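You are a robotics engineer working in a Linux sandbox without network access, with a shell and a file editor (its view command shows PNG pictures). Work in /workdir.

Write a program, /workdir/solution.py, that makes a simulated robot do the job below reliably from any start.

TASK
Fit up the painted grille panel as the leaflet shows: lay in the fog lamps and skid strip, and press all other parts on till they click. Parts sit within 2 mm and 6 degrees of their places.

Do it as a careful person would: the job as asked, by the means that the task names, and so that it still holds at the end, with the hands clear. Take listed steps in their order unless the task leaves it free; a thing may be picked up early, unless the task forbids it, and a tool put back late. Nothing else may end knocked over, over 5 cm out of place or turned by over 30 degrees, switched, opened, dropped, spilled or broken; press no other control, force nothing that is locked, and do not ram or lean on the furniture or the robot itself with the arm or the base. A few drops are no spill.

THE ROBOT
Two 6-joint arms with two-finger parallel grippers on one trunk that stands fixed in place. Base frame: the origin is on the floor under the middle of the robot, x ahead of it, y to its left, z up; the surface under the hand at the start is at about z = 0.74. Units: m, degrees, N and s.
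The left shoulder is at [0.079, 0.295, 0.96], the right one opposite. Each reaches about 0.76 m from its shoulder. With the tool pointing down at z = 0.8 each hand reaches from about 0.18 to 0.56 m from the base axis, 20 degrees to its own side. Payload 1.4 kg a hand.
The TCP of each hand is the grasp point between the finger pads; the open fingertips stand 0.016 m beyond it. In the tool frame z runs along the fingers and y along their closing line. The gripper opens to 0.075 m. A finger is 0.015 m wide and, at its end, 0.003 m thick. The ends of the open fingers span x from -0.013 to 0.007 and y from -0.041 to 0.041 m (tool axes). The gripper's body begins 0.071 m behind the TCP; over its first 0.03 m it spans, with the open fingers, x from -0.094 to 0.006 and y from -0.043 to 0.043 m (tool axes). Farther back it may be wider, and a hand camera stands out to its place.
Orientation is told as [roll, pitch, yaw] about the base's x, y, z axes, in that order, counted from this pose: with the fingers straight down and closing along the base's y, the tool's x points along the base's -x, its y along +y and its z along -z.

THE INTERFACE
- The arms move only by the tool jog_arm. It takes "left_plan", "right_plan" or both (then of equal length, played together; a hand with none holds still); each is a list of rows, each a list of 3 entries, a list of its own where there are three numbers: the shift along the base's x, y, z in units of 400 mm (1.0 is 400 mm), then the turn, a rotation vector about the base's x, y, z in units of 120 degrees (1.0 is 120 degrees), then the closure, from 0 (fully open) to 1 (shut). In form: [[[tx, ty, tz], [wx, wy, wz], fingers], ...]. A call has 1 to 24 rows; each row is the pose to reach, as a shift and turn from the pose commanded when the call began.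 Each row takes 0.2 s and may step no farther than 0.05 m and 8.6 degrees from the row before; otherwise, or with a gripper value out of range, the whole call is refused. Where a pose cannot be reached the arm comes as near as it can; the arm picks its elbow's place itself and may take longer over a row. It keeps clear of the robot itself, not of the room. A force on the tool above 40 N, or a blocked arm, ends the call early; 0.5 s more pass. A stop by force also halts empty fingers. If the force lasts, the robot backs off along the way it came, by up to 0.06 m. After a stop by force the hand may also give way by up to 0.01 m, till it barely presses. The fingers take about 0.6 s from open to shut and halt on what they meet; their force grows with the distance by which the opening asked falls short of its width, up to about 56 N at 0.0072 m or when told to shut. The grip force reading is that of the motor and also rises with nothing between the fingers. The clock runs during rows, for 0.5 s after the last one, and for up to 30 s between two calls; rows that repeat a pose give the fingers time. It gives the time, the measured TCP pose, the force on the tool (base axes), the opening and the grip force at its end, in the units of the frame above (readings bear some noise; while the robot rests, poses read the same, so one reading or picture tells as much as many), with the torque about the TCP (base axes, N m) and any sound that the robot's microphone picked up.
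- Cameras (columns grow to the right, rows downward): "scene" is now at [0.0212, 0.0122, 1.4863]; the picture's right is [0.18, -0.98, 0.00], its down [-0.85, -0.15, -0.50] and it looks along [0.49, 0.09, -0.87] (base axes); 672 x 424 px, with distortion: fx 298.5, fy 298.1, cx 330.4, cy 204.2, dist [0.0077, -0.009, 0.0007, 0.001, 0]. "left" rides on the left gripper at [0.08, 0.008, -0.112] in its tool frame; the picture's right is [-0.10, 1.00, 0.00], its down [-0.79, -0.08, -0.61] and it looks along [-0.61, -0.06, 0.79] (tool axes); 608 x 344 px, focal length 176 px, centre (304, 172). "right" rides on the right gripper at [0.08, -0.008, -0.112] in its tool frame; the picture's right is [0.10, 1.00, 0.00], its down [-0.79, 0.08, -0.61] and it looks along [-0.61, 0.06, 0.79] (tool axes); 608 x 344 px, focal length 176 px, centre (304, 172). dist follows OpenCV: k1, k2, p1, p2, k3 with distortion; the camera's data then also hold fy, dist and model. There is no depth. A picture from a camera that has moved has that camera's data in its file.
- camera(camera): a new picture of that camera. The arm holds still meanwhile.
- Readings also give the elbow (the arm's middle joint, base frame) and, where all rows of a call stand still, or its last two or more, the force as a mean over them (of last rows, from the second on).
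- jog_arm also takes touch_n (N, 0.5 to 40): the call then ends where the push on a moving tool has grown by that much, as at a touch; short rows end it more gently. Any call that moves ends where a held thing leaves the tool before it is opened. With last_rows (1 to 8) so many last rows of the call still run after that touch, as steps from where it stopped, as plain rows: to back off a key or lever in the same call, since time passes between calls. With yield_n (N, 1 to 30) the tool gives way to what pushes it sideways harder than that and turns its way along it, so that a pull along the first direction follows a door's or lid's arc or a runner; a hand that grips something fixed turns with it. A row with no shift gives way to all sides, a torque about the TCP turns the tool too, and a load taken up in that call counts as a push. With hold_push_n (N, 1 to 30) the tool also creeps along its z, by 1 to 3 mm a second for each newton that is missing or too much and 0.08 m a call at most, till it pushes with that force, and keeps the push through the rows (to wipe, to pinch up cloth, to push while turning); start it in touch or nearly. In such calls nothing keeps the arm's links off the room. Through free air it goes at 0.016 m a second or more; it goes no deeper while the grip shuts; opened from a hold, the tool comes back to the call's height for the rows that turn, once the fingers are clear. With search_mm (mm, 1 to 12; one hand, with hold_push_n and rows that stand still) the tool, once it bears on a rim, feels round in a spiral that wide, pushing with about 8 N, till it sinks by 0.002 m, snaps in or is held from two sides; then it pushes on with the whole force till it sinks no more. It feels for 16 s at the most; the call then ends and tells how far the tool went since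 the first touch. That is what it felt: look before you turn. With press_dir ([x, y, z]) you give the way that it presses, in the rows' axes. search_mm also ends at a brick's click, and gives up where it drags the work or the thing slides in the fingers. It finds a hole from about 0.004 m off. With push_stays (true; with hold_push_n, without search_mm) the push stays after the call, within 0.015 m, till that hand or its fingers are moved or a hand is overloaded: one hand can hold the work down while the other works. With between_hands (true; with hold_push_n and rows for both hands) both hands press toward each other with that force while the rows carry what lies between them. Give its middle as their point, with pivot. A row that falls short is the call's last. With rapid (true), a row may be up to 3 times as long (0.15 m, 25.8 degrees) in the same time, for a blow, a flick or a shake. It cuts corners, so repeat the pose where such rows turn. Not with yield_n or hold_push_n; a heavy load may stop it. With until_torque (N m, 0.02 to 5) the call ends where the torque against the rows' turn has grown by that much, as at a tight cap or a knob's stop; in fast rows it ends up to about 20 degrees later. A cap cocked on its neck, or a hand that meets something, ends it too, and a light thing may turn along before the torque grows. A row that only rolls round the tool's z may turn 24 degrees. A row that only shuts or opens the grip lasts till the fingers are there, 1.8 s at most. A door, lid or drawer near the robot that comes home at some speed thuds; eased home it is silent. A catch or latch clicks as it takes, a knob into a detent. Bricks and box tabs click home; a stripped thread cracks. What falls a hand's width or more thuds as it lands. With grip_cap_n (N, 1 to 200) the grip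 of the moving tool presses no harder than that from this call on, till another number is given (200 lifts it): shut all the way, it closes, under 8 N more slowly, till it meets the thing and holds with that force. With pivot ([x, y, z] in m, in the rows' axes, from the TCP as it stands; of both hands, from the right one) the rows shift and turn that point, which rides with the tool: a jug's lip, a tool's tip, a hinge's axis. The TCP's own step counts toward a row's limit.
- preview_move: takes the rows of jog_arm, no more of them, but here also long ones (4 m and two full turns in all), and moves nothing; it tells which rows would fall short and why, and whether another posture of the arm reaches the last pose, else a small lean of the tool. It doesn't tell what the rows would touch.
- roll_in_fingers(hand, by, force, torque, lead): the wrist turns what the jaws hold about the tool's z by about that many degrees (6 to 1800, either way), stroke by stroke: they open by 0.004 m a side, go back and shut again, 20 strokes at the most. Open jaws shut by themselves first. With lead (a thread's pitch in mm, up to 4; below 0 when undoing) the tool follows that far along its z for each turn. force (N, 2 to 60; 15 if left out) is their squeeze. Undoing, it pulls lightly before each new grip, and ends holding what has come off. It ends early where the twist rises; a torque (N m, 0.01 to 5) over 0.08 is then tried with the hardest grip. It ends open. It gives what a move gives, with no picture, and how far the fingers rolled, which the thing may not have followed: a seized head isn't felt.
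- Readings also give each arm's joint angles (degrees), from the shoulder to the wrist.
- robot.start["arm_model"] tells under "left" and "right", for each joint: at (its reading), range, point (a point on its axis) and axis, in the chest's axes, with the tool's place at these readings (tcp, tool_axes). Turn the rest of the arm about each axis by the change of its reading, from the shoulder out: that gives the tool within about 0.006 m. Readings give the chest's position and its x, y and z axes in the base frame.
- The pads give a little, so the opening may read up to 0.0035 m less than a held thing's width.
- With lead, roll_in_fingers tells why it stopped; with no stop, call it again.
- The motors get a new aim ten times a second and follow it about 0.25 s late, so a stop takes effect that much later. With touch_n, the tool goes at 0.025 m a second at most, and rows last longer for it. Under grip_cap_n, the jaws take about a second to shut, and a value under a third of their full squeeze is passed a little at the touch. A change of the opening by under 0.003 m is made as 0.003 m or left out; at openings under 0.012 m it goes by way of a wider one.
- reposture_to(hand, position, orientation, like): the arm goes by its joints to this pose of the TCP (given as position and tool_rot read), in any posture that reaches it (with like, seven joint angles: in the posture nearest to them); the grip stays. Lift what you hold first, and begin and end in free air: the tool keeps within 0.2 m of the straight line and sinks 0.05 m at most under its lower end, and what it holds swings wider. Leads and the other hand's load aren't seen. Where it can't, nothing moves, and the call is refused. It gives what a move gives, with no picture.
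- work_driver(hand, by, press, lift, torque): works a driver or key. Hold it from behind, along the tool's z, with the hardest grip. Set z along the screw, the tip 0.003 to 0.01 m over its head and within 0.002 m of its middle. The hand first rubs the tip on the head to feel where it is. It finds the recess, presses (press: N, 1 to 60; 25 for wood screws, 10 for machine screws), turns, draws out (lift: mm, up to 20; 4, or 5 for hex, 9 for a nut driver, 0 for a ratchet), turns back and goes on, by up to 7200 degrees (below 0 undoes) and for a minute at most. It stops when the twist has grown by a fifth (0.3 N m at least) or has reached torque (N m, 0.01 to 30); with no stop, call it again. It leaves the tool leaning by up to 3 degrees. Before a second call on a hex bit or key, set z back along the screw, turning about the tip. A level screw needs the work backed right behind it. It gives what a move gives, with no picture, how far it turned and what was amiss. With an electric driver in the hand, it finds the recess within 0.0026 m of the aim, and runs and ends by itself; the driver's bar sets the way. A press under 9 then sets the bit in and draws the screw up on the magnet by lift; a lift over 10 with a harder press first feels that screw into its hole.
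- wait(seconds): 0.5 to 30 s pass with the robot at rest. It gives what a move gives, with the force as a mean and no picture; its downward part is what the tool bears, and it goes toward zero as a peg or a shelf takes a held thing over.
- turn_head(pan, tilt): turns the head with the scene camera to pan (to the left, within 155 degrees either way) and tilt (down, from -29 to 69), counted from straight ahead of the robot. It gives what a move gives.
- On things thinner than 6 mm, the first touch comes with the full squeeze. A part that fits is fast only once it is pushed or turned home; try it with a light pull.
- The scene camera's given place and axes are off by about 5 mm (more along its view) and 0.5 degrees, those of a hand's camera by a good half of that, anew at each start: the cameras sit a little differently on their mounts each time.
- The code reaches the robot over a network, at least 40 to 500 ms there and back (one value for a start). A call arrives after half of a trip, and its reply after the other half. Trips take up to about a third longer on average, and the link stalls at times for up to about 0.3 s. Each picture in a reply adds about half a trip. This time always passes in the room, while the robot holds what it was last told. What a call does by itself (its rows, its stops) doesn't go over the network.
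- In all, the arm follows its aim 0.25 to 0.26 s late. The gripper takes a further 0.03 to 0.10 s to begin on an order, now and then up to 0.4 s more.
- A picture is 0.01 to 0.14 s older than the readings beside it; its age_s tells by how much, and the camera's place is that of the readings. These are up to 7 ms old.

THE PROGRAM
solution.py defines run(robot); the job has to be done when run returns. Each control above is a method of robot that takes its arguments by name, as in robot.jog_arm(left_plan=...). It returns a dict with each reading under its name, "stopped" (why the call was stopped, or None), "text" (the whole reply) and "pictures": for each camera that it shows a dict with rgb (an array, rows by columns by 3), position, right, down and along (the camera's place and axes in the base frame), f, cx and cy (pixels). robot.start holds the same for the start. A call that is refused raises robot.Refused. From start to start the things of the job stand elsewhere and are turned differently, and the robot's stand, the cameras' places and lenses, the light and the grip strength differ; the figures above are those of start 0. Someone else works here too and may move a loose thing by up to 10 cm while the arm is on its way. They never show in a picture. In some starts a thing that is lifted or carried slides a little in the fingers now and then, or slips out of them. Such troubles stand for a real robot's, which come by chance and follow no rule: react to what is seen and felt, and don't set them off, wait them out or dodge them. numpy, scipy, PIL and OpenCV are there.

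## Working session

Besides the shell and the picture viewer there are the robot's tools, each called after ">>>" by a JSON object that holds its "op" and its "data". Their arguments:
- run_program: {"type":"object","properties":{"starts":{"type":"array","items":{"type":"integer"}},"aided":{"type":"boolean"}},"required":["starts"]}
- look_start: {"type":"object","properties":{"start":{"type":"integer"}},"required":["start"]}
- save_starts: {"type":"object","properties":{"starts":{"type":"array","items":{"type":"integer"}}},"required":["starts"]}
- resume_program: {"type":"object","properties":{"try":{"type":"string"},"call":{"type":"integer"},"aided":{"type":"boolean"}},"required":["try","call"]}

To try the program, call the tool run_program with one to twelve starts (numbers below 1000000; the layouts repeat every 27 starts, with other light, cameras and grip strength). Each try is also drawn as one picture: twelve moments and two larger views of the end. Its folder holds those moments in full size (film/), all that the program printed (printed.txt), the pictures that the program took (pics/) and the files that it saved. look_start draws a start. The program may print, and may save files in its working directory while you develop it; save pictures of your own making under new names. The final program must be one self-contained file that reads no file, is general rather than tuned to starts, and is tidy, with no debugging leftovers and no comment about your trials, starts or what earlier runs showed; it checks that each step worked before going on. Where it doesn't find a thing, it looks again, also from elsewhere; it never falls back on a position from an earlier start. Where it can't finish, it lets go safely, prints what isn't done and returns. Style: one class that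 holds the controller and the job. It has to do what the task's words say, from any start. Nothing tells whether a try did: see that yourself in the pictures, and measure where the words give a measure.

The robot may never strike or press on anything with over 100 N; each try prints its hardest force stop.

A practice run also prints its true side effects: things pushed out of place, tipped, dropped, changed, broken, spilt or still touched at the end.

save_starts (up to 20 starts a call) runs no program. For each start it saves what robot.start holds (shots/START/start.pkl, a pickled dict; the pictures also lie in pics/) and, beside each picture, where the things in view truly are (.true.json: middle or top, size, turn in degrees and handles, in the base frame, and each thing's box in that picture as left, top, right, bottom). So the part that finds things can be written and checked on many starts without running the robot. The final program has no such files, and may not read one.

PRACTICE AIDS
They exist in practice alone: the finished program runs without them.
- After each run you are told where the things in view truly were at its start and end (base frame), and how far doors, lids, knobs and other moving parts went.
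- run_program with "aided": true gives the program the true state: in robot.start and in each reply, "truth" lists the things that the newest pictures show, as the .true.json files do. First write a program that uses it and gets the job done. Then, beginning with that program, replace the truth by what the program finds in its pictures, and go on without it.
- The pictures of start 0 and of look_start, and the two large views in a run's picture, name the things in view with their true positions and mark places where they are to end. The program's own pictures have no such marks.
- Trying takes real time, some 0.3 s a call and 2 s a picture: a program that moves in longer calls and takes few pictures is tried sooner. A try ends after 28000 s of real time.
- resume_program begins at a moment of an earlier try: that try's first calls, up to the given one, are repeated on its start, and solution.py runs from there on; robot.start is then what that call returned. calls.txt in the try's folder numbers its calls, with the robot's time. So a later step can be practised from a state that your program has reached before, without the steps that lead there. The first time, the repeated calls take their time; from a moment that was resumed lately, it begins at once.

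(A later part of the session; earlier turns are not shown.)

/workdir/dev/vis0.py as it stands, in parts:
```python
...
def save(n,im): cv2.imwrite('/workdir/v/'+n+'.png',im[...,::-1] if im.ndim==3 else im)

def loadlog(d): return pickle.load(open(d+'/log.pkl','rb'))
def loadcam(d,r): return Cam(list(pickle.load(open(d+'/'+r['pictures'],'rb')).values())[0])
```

```bash
cd /workdir && cat dev/calib2.py dev/calib3.py dev/calcam.py dev/fitviews.py dev/e3.py; ls start0/pics shots/0/pics; cat shots/0/pics/000_scene.true.json | head -c 2500
```

```text
import sys; sys.path.insert(0,'/workdir/dev')
from panel0 import *
from kin import Arm,rpy2R
from scipy.optimize import least_squares
V,MK=pickle.load(open('/workdir/dev/V.pkl','rb')); pans=pickle.load(open('/workdir/dev/panels.pkl','rb'))
lg=lambda R:Rot.from_matrix(R).as_rotvec()
np.set_printoptions(precision=2)
def grav(P,A,p,R):
    ms=[(1.5,(P[1]+P[2])/2,1),(1.0,(P[2]+P[3])/2,2),(.47,(P[3]+P[4])/2,3),(.4,P[5],4),(.7,p+R@[-.025,0,-.09],5)]
    return np.array([sum(A[j]@np.cross(c-P[j],[0,0,-9.81*m]) for m,c,k in ms if k>=j) for j in range(6)])
def fkb(s,Q):
    R=np.tile(np.eye(3),(len(Q),1,1)); t=np.zeros((len(Q),3))
    for i in range(6):
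        Ri=rv(s.ax[i]*(Q[:,i]-s.at[i])[:,None]); t=t+np.einsum('nij,nj->ni',R,s.pt[i]-Ri@s.pt[i]); R=R@Ri
    return R@s.tcp+t,R@s.R
OUTP={}
for st in (0,1,7):
  s0=pickle.load(open(f'/workdir/shots/{st}/start.pkl','rb')); o,a=pans[st]; o=o+[.002,0,0]; o[2]=.773
  D={}
  for h in('left','right'):
    A_=Arm(s0['arm_model'][h],np.array(s0['chest position'])); vs=[v for v in V if v['st']==st and v['h']==h and v['good']]
    last=None; bl=np.zeros(6)
    for v in vs:
        pt=np.array(v['rd'][h+'_position']);Rt=rpy2R(v['rd'][h+'_tool_rot'])
        q0=np.radians(np.array(v['rd'][h+'_joint angles'])[[0,1,3,4,5,6]]); p,R,P,A=A_.fk(q0,True); v['fkerr']=np.r_[(p-pt)*1e3,np.degrees(lg(R@Rt.T))]
        v['q']=q0; v['g']=grav(P,A,p,R); v['mp']=R.T@(v['cp']-p); v['mR']=R.T@v['cR']; v['m2']=np.r_[Rt.T@(v['cp']-pt)*1e3,np.degrees(lg(Rt.T@v['cR']))]
        if last is not None: bl=np.clip(bl-(q0-last)/np.radians(.15),-1,1)
        last=q0; v['bl']=bl
    if st==0: print('fk err',np.abs([v['fkerr'] for v in vs]).max(0),'mount',np.mean([v['m2'] for v in vs],0))
    D[h]=(A_,{k:np.array([v[k] for v in vs]) for k in('q','g','mp','mR','bl','p','R','tag')})
  for name,pr in [('off',[.05]*6+[.003]*3+[.006]*3+[1e-9]*18),('flex',[.05]*6+[.003]*3+[.006]*3+[1e-9,.003,.005,.02,.02,.05]+[1e-9]*12),('all',[.05]*6+[.003]*3+[.006]*3+[1e-9,.003,.005,.02,.02,.05]+[.003]*6+[1e-9]*3+[.005]*3)]:
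    def res(x,full=False):
        out=[];Rp=panelR(a+x[3])
        for k,h in enumerate(D):
            A_,d=D[h]; y=x[4+30*k:34+30*k]
            p,R=fkb(A_,d['q']+y[:6]+d['g']*y[12:18]+d['bl']*y[18:24]+np.tanh(d['g']/[1,1,1,.1,.05,.02])*y[24:30]); Rc=R@d['mR']
            c=p+np.einsum('nij,nj->ni',R,d['mp']+y[6:9]); Rc=Rc@rv(y[9:12])
            r=np.c_[(o+x[:3]+d['p']@Rp.T-c)*2e3,lg(Rp@d['R']@Rc.transpose(0,2,1))*400]
            out.append((r,d,y) if full else r[np.char.endswith(d['tag'],'panel')].ravel())
        return out if full else np.r_[np.concatenate(out),x/np.r_[[.02]*4,pr,pr]]
    x=least_squares(res,np.zeros(64),loss='soft_l1',f_scale=2,x_scale=np.r_[[.02]*4,pr,pr],max_nfev=25).x
    print(st,name,'panel',(o+x[:3])*1e3,np.degrees(a+x[3]).round(2),end=' ')
    for r,d,y in res(x,True): print('mad',(np.median(abs(r[:32]),0)*1.48/[2,2,2,7,7,7]),end=' ')
    print()
  for (r,d,y),h in zip(res(x,True),D):
      print('  off',np.degrees(y[:6]),'mount',y[6:9]*1e3,np.degrees(y[9:12]),'flex',np.degrees(y[13:18]),'bl',np.degrees(y[18:24]),'gs',np.degrees(y[27:]))
      Rt=d['R']@(d['mR']@rv(y[9:12])).transpose(0,2,1); pt=d['p']-np.einsum('nij,nj->ni',Rt,d['mp']+y[6:9]); print('     touch tcp z',pt[-3:,2]*1e3,'tip',(pt+Rt@[0,0,.016])[-3:].ravel()*1e3,'dz',r[-3:,2]/2)
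      OUTP[st,h]=(o+x[:3],a+x[3],y)
pickle.dump(OUTP,open('/workdir/dev/cal.pkl','wb'))
import sys; sys.path.insert(0,'/workdir/dev')
from panel0 import *
from kin import Arm,rpy2R
from scipy.optimize import least_squares
V,MK=pickle.load(open('/workdir/dev/V.pkl','rb')); pans=pickle.load(open('/workdir/dev/panels.pkl','rb'))
lg=lambda R:Rot.from_matrix(R).as_rotvec()
np.set_printoptions(precision=2)
def grav(P,A,p,R):
    ms=[(1.5,(P[1]+P[2])/2,1),(1.0,(P[2]+P[3])/2,2),(.47,(P[3]+P[4])/2,3),(.4,P[5],4),(.7,p+R@[-.025,0,-.09],5)]
    return np.array([sum(A[j]@np.cross(c-P[j],[0,0,-9.81*m]) for m,c,k in ms if k>=j) for j in range(6)])
def fkb(s,Q):
    R=np.tile(np.eye(3),(len(Q),1,1)); t=np.zeros((len(Q),3))
    for i in range(6):
        Ri=rv(s.ax[i]*(Q[:,i]-s.at[i])[:,None]); t=t+np.einsum('nij,nj->ni',R,s.pt[i]-Ri@s.pt[i]); R=R@Ri
    return R@s.tcp+t,R@s.R
OUTP={}
for st in (0,1,7):
  s0=pickle.load(open(f'/workdir/shots/{st}/start.pkl','rb')); o,a=pans[st]; o=o+[.002,0,0]; o[2]=.773
  D={}
  for h in('left','right'):
    A_=Arm(s0['arm_model'][h],np.array(s0['chest position'])); vs=[v for v in V if v['st']==st and v['h']==h and v['good']]
    last=None; bl=np.zeros(6)
    for v in vs:
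        pt=np.array(v['rd'][h+'_position']);Rt=rpy2R(v['rd'][h+'_tool_rot'])
        q0=np.radians(np.array(v['rd'][h+'_joint angles'])[[0,1,3,4,5,6]]); p,R,P,A=A_.fk(q0,True); v['fkerr']=np.r_[(p-pt)*1e3,np.degrees(lg(R@Rt.T))]
        J=np.vstack([np.cross(A,p-P).T*1e4,A.T*573,np.eye(6)*573]); q0=q0+np.linalg.lstsq(J,np.r_[(pt-p)*1e4,lg(Rt@R.T)*573,np.zeros(6)],rcond=None)[0]; p,R,P,A=A_.fk(q0,True)
        v['q']=q0; v['g']=grav(P,A,p,R); v['mp']=R.T@(v['cp']-p); v['mR']=R.T@v['cR']; v['m2']=np.r_[Rt.T@(v['cp']-pt)*1e3,np.degrees(lg(Rt.T@v['cR']))]
        if last is not None: bl=np.clip(bl-(q0-last)/np.radians(.15),-1,1)
        last=q0; v['bl']=bl
    if st==0: print('fk err',np.abs([v['fkerr'] for v in vs]).max(0),'mount',np.mean([v['m2'] for v in vs],0))
    D[h]=(A_,{k:np.array([v[k] for v in vs]) for k in('q','g','mp','mR','bl','p','R','tag')})
  base=dict(off=[.05]*6,mp=[.003]*3,mr=[.006]*3,flex=[0,.003,.005,.02,.02,.05],bl=[.003]*6,gs=[0,0,0,.005,.005,.005])
  ext=dict(gain=[.03]*6,bp=[.01]*3,br=[.02,.02,0],quad=[.02]*6,tp=[.02]*3,tr=[.05]*3,pt=[.003]*18,ax=[.02]*18)
  import copy
  for add in [[],['gain'],['bp'],['br'],['tp','tr'],['pt'],['ax'],['bp','br','gain']]:
    G={**base,**{k:ext[k] for k in add}}; pr=np.maximum(np.concatenate(list(G.values())),1e-9); n=len(pr)
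    def un(y):
        u={k:np.zeros(len(v)) for k,v in ext.items()}; i=0
        for k,v in G.items(): u[k]=y[i:i+len(v)]; i+=len(v)
        return u
    def res(x,full=False):
        out=[];Rp=panelR(a+x[3])
        for k,h in enumerate(D):
            A_,d=D[h]; y=un(x[4+n*k:4+n+n*k]); dq=d['q']-np.radians([0,40,70,50,90,0]); A2=copy.copy(A_); A2.pt=A_.pt+y['pt'].reshape(6,3); A2.ax=A_.ax+np.cross(y['ax'].reshape(6,3),A_.ax)
            p,R=fkb(A2,d['q']+y['off']+d['g']*y['flex']+d['bl']*y['bl']+np.tanh(d['g']/[1,1,1,.1,.05,.02])*y['gs']+dq*y['gain']+dq**2*y['quad'])
            p=p+R@y['tp']; R=R@rv(y['tr']); B=rv(y['br']); p=(p-A_.pt[0])@B.T+A_.pt[0]+y['bp']; R=B@R
            c=p+np.einsum('nij,nj->ni',R,d['mp']+y['mp']); Rc=R@d['mR']@rv(y['mr'])
            r=np.c_[(o+x[:3]+d['p']@Rp.T-c)*2e3,lg(Rp@d['R']@Rc.transpose(0,2,1))*400]
            out.append((r,d,y) if full else r[np.char.endswith(d['tag'],'panel')].ravel())
        return out if full else np.r_[np.concatenate(out),x/np.r_[[.01]*4,pr,pr]]
    sol=least_squares(res,np.zeros(4+2*n),loss='soft_l1',f_scale=2,x_scale=np.r_[[.02]*4,pr,pr],max_nfev=20); sol=least_squares(res,sol.x,loss='cauchy',f_scale=3,x_scale=np.r_[[.02]*4,pr,pr],max_nfev=10); x=sol.x
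    print(st,add,round(sol.cost),'panel',x[:3]*1e3,np.degrees(x[3]).round(2),end=' ')
    for r,d,y in res(x,True): m=(np.median(abs(r[:32]),0)*1.48/[2,2,2,7,7,7]); print('mad %.2f %.2f'%(m[:3].mean(),m[3:].mean()),end=' ')
    print()
  for (r,d,y),h in zip(res(x,True),D): print('   ',{k:(v*1e3 if k in('mp','bp') else np.degrees(v)).round(1).tolist() for k,v in y.items() if k in('off','bp','br','gain')})
from panel0 import *
from kin import Arm,rpy2R
cal=pickle.load(open('/workdir/dev/cal.pkl','rb'))
def grav(P,A,p,R):
    ms=[(1.5,(P[1]+P[2])/2,1),(1.0,(P[2]+P[3])/2,2),(.47,(P[3]+P[4])/2,3),(.4,P[5],4),(.7,p+R@[-.025,0,-.09],5)]
    return np.array([sum(A[j]@np.cross(c-P[j],[0,0,-9.81*m]) for m,c,k in ms if k>=j) for j in range(6)])
TP={0:([.4807,.1033,.770],5.95),1:([.453,-.1279,.770],-5.3),7:([.4582,.0011,.770],-.3)}
def partviews():
  for st in (0,1,7):
    D=f'/workdir/runs/006_start{st}';L=loadlog(D); s0=pickle.load(open(f'/workdir/shots/{st}/start.pkl','rb'))
    T=json.load(open(f'/workdir/shots/{st}/pics/000_scene.true.json'))['things']
    for i,(t,r) in enumerate(L):
        if ' part ' not in t: continue
        h=t.split()[1]; A_=Arm(s0['arm_model'][h],np.array(s0['chest position'])); o,a,y=cal[st,h]; rd=L[i-1][1]; c=loadcam(D,r)
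        q=np.radians(np.array(rd[h+'_joint angles'])[[0,1,3,4,5,6]]); p,R,P,A=A_.fk(q,True); g=grav(P,A,p,R); mp=R.T@(c.p-p);mR=R.T@c.R
        p,R=A_.fk(q+y[:6]+g*y[12:18]+np.tanh(g/[1,1,1,.1,.05,.02])*y[24:30]); G=rv([0,0,np.radians(TP[st][1])-a])
        c.p=G@(p+R@(mp+y[6:9])-o)+TP[st][0]; c.R=G@R@mR@rv(y[9:12])
        yield st,h,t,c,T
def crop(c,P,size,n=240):
    z=P-c.p;z/=np.linalg.norm(z); ex=np.cross(z,[0,0,1]);ex/=np.linalg.norm(ex)
    return c.warp(P,ex,np.cross(z,ex),n,n,size/n),z
import sys; sys.path.insert(0,'/workdir/dev')
from panel0 import *
from base0 import rpy2R
X,N,I=samples(PAR); pans=pickle.load(open('/workdir/dev/panels.pkl','rb'))
V=[];M={}
for st in (0,1,7):
    D=f'/workdir/runs/006_start{st}';L=loadlog(D)
    o,a=pans[st]; o=o+[.002,0,0]; o[2]=.773; Rp=panelR(a)
    for h in ('left','right'):
        idx=[i for i,(t,r) in enumerate(L) if t.startswith('cam '+h) and t.split()[2] in('panel','shut','touch','push')]
        st_=np.array([loadcam(D,L[i][1]).rgb.max(-1) for i in idx[:30]])
        mask=cv2.dilate(np.uint8(np.percentile(st_,90,axis=0)<85),np.ones((5,5),np.uint8))>0
        mask[:150]=False; M[st,h]=mask; hist=[]
        for i in idx:
            c=loadcam(D,L[i][1]); rd=L[i-1][1]; mk=mask
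            if 'panel' not in L[i][0]: mk=mask.copy(); mk[140:,240:370]=True
            dp,dr=(np.zeros(3),np.zeros(3)) if not hist else np.median(hist[-5:],0)
            p=(c.p+dp-o)@Rp; R=Rp.T@rv(dr)@c.R
            gray=cv2.GaussianBlur(c.rgb[...,2].astype(np.float32),(0,0),1.2)
            gx,gy=cv2.Sobel(gray,5,1,0)/8,cv2.Sobel(gray,5,0,1)/8; m=np.hypot(gx,gy)+4; gx=gx/m*~mk;gy=gy/m*~mk
            best=(-1,)
            for rz in np.radians([-6,-4,-2,0,2,4,6] if len(hist)<3 else [0]):
              for dz in ((-.01,0,.01) if len(hist)<3 else [0]):
                R1=R@rv([0,0,rz]); p1=p+[0,0,dz]
                uv,n,off,ok,b=measure(c,gray,X,N,p1,R1,1); ok=(uv>0).all(1)&(uv<[607,343]).all(1)
                d=np.arange(-24,25,2); U=np.clip(np.int32(uv[ok,0,None,None]+d[None,:]+.5),0,607); W=np.clip(np.int32(uv[ok,1,None,None]+d[:,None]+.5),0,343)
                sc=(gx[W,U]*n[ok,0,None,None]+gy[W,U]*n[ok,1,None,None]).sum(0); k=np.unravel_index(sc.argmax(),sc.shape)
                if sc.max()>best[0]: best=(sc.max(),p1,R1@rv([d[k[0]]/200,-d[k[1]]/200,0]))
            p2,R2,m=fit(c,X,N,best[1],best[2],mk,Ls=(8,8,5,5,3,3,2,2,1.5))
            good=m['good'].sum()>150 and m['good'].sum()>.72*m['ok'].sum()
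            if good: hist.append((o+Rp@p2-c.p,Rot.from_matrix(Rp@R2@c.R.T).as_rotvec()))
            V.append(dict(st=st,h=h,i=i,p=p2,R=R2,cp=c.p,cR=c.R,rd=rd,n=m['good'].sum(),good=good,tag=L[i][0],pic=L[i][1]['pictures']))
        print(st,h,len(idx),len(hist))
pickle.dump((V,M),open('/workdir/dev/V.pkl','wb'))
for t,r in L:
    if t=='move' and (r['stopped'] or 'push' in r['text']): print([l for l in r['text'].split('\n') if not l.startswith(('chest','head','left_j','right_j','left_e','right_e','left_g','right_g'))],r['stopped'])
def run(robot):
    b=B(robot); b.verbose=False
    st=robot.start
    pan={10.3:(0.48,0.096),-10.8:(0.449,-0.125)}.get(st['head pan, tilt'][0],(0.454,0.002))
    truth=st['truth']['things'] if isinstance(st['truth'],dict) else st['truth']
    rng=np.random.default_rng(1)
    b.move('right',[0.12,-0.55,1.0],rpy2R([0,0,-70])); b.move('left',[0.12,0.55,1.0],rpy2R([0,0,70])); b.cam('scene')
    for pn,tl in [(0,60),(25,58),(-25,58)]:
        b.rec('head',robot.turn_head(pan=pn,tilt=tl)); b.cam('scene')
    q0=np.radians([0,30,70,50,90,0])
    for h,sg in (('left',1),('right',-1)):
        A=Arm(st['arm_model'][h],np.array(st['chest position']))
        def okq(p,R):
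            q,e=A.ik(p,R,q0); return e<1e-4 and .3<q[2]<2.4 and np.all(q>A.rng[:,0]+.1) and np.all(q<A.rng[:,1]-.1)
        b.move(h,[0.35,0.25*sg,0.92],rpy2R([0,0,0]))
        yaws=np.r_[np.linspace(0,-100,10),np.linspace(-100,90,18),np.linspace(80,0,4)]*sg
        for yaw in yaws:
            for t in range(300):
                p=np.array([pan[0]+rng.uniform(-.1,.1),pan[1]+rng.uniform(-.2,.2),rng.uniform(.83,.88)])
                R=rpy2R([rng.uniform(-15,15),rng.uniform(-38,20),yaw])
                cam=p+R@[.08,0,-.112]; look=R@[-.45,0,.89]; hit=cam+look*(0.77-cam[2])/look[2]
                if abs(hit[0]-pan[0])<.11 and abs(hit[1]-pan[1])<.24 and cam[2]>.87 and okq(p,R): break
            else: continue
            b.move(h,p,R,hold=1); b.cam(h,'panel')
        b.move(h,[pan[0],pan[1]+0.1*sg,0.85],rpy2R([0,-15,0]),hold=1)
        for ax in range(3):
            for d in [3,3,-3,-3,-3,-3,3,3]:
                b.move(h,b.cp[h]+np.eye(3)[ax]*d*.001); b.cam(h,'panel small')
        for ax in range(3):
            for d in [2,2,-2,-2]:
                b.move(h,None,rv(np.eye(3)[ax]*np.radians(d))@b.cR[h]); b.cam(h,'panel turn')
        b.move(h,[pan[0]-.045,pan[1]+0.17*sg,0.83],rpy2R([0,-15,0]),g=1,hold=3); b.cam(h,'shut')
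        b.move(h,b.cp[h]-[0,0,.07],step=.005,touch_n=5); b.cam(h,'touch')
        for f in (10,25):
            b.move(h,hold=8,hold_push_n=f,press_dir=[0,0,-1]); b.cam(h,'push')
        b.cp[h]=b.pos(h); b.move(h,b.cp[h]+[0,0,.05])
        b.move(h,[.42,.6*sg,.9],rpy2R([0,15,20*sg]))
        for g in (1,.85,.7,.5,.25,0): b.move(h,g=g,hold=2); b.cam(h,'fing')
        seen=set()
        for t in truth:
            if t['name'] in seen or (t['centre'][1]-.02)*sg<0 or ('slat' in t['name'] and 'longest' not in t['name']): continue
            seen.add(t['name']); c=np.array(t['centre']); az=np.degrees(np.arctan2(c[1]-.3*sg,c[0]-.06))
            b.move(h,[b.cp[h][0],b.cp[h][1],.86])
            for pit,dy,back in [(-30,-35,0),(-35,0,.03),(-30,35,0),(-15,0,-.05)]:
                R=rpy2R([0,pit,az+dy]); p=np.r_[c[:2]-back*np.array([np.cos(np.radians(az)),np.sin(np.radians(az))]),.825]
                if okq(p,R): b.move(h,p,R,hold=1); b.cam(h,'part '+t['name'])
        b.move(h,[0.3,0.3*sg,0.92],rpy2R([0,0,0]))
        b.move(h,[0.12,0.55*sg,1.0],rpy2R([0,0,70*sg]))
    b.save()
shots/0/pics:
000_left.json
000_left.png
000_left.true.json
000_right.json
000_right.png
000_right.true.json
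000_scene.json
000_scene.png
000_scene.true.json

start0/pics:
000_left.json
000_left.png
000_right.json
000_right.png
000_scene.json
000_scene.png
{"time_s": 0.0, "things": [{"name": "fog lamp", "centre": [0.41, 0.502, 0.758], "size": [0.048, 0.048, 0.036], "yaw": -97.0, "tilt": 0, "foot_top_z": [0.74, 0.776], "box": [179, 176, 199, 195]}, {"name": "fog lamp", "centre": [0.27, 0.518, 0.758], "size": [0.048, 0.048, 0.036], "yaw": 159.0, "tilt": 0, "foot_top_z": [0.74, 0.776], "box": [151, 218, 174, 238]}, {"name": "skid strip", "centre": [0.457, -0.327, 0.746], "size": [0.3, 0.024, 0.012], "yaw": 3.0, "tilt": 0, "foot_top_z": [0.74, 0.752], "box": [473, 174, 495, 274]}, {"name": "longest chrome slat", "centre": [0.283, 0.222, 0.747], "size": [0.24, 0.012, 0.014], "yaw": 88.0, "tilt": 0, "foot_top_z": [0.74, 0.754], "box": [227, 232, 316, 256]}, {"name": "long chrome slat", "centre": [0.324, -0.047, 0.747], "size": [0.214, 0.012, 0.014], "yaw": -82.0, "tilt": 0, "foot_top_z": [0.74, 0.754], "box": [334, 242, 417, 252]}, {"name": "short chrome slat", "centre": [0.401, -0.177, 0.747], "size": [0.188, 0.012, 0.014], "yaw": 7.0, "tilt": 0, "foot_top_z": [0.74, 0.754], "box": [421, 198, 434, 264]}, {"name": "shortest chrome slat", "centre": [0.367, 0.075, 0.747], "size": [0.162, 0.012, 0.014], "yaw": 96.0, "tilt": 0, "foot_top_z": [0.74, 0.754], "box": [302, 219, 363, 230]}, {"name": "lamp ring", "centre": [0.545, 0.39, 0.749], "size": [0.057, 0.057, 0.018], "yaw": 129.0, "tilt": 0, "foot_top_z": [0.74, 0.757]}, {"name": "lamp ring", "centre": [0.384, 0.355, 0.749], "size": [0.057, 0.057, 0.018], "yaw": 76.0, "tilt": 0, "foot_top_z": [0.74, 0.757], "box": [225, 192, 246, 213]}, {"name": "running lamp", "centre": [0.443, 0.574, 0.749], "size": [0.072, 0.016, 0.019], "yaw": -1.0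, "tilt": 0, "foot_top_z": [0.74, 0.759], "box": [164, 163, 180, 185]}, {"name": "running lamp", "centre": [0.235, 0.173, 0.749], "size": [0.072, 0.016, 0.019], "yaw": 96.0, "tilt": 0, "foot_top_z": [0.74, 0.759], "box": [270, 259, 299, 269]}, {"name": "parking sensor", "centre": [0.621, 0.162, 0.75], "size": [0.022, 0.022, 0.021], "yaw": -51.0, "tilt": 0, "foot_top_z": [0.74, 0.761], "box": [316, 143, 324, 152]}, {"name": "parking sensor", "centre": [0.464, -0.256, 0.75], "size": [0.022, 0.022, 0.021], "yaw": -4.0, "tilt": 0, "foot_top_z": [0.74, 0.761], "box": [452, 208, 463, 217]}, {"name": "radar cover", "centre": [0.616, 0.063, 0.748], "size": [0.046, 0.024, 0.017], "yaw": -98.0, "tilt": 0, "foot_top_z": [0.74, 0.757], "box": [342, 148, 358, 157]}, {"name": "front camera", "centre": [0.582, -0.162, 0.751], "size": [0.026, 0.022, 0
```

View /workdir/start0/pics/000_scene.png

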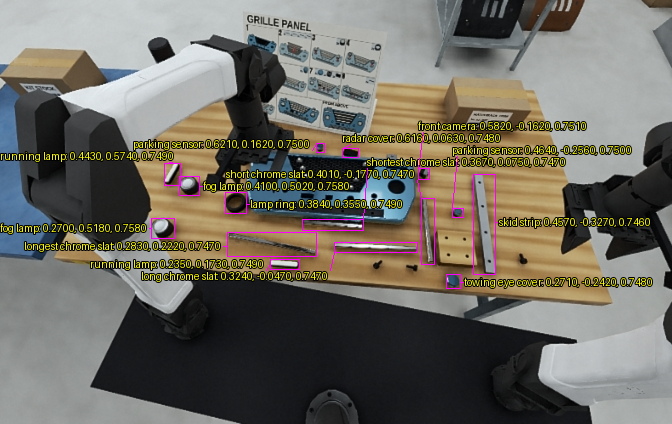

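```bash
cd /workdir/dev && rm -f ../v/*.png; cat > /tmp/a.py <<'E'
import sys; sys.path.insert(0,'/workdir/dev')
from vis0 import *
D='/workdir/runs/006_start0';L=loadlog(D)
tags=[(i,t) for i,(t,r) in enumerate(L) if t.startswith('cam')]
from collections import Counter
print(Counter(t for i,t in tags))
def first(s,k=0): return loadcam(D,L[[i for i,t in tags if s in t][k]][1]).rgb
ims=[first('left panel',3),first('left touch'),first('part fog',1),first('part longest',1),first('part front',1),first('right fing',3)]
save('a',np.vstack([np.hstack(ims[i:i+2]) for i in (0,2,4)]))
save('b',cv2.resize(first('cam scene',1),None,fx=2,fy=2,interpolation=cv2.INTER_CUBIC))
E
python3 /tmp/a.py
```

```text
Counter({'cam left panel': 32, 'cam right panel': 32, 'cam left panel small': 24, 'cam right panel small': 24, 'cam left panel turn': 12, 'cam right panel turn': 12, 'cam left fing': 6, 'cam right fing': 6, 'cam scene ': 4, 'cam left part fog lamp': 4, 'cam left part lamp ring': 4, 'cam left part running lamp': 4, 'cam right part skid strip': 4, 'cam right part parking sensor': 4, 'cam left part parking sensor': 3, 'cam right part front camera': 3, 'cam left push': 2, 'cam right push': 2, 'cam left shut': 1, 'cam left touch': 1, 'cam left part longest chrome slat': 1, 'cam left part radar cover': 1, 'cam right shut': 1, 'cam right touch': 1, 'cam right part towing eye cover': 1})Traceback (most recent call last):
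  File "/tmp/a.py", line 8, in <module>
    ims=[first('left panel',3),first('left touch'),first('part fog',1),first('part longest',1),first('part front',1),first('right fing',3)]
                                                                       ~~~~~^^^^^^^^^^^^^^^^^^
  File "/tmp/a.py", line 7, in first
    def first(s,k=0): return loadcam(D,L[[i for i,t in tags if s in t][k]][1]).rgb
                                         ~~~~~~~~~~~~~~~~~~~~~~~~~~~~~^^^
IndexError: list index out of range
```

View /workdir/v/a.png

```text
The path /workdir/v/a.png does not exist. Please provide a valid path.
```

View /workdir/v/b.png

```text
The path /workdir/v/b.png does not exist. Please provide a valid path.
```

```bash
cd /workdir/dev && sed -i "s/first('part longest',1)/first('part longest',0)/" /tmp/a.py && python3 /tmp/a.py
```

```text
Counter({'cam left panel': 32, 'cam right panel': 32, 'cam left panel small': 24, 'cam right panel small': 24, 'cam left panel turn': 12, 'cam right panel turn': 12, 'cam left fing': 6, 'cam right fing': 6, 'cam scene ': 4, 'cam left part fog lamp': 4, 'cam left part lamp ring': 4, 'cam left part running lamp': 4, 'cam right part skid strip': 4, 'cam right part parking sensor': 4, 'cam left part parking sensor': 3, 'cam right part front camera': 3, 'cam left push': 2, 'cam right push': 2, 'cam left shut': 1, 'cam left touch': 1, 'cam left part longest chrome slat': 1, 'cam left part radar cover': 1, 'cam right shut': 1, 'cam right touch': 1, 'cam right part towing eye cover': 1})
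```

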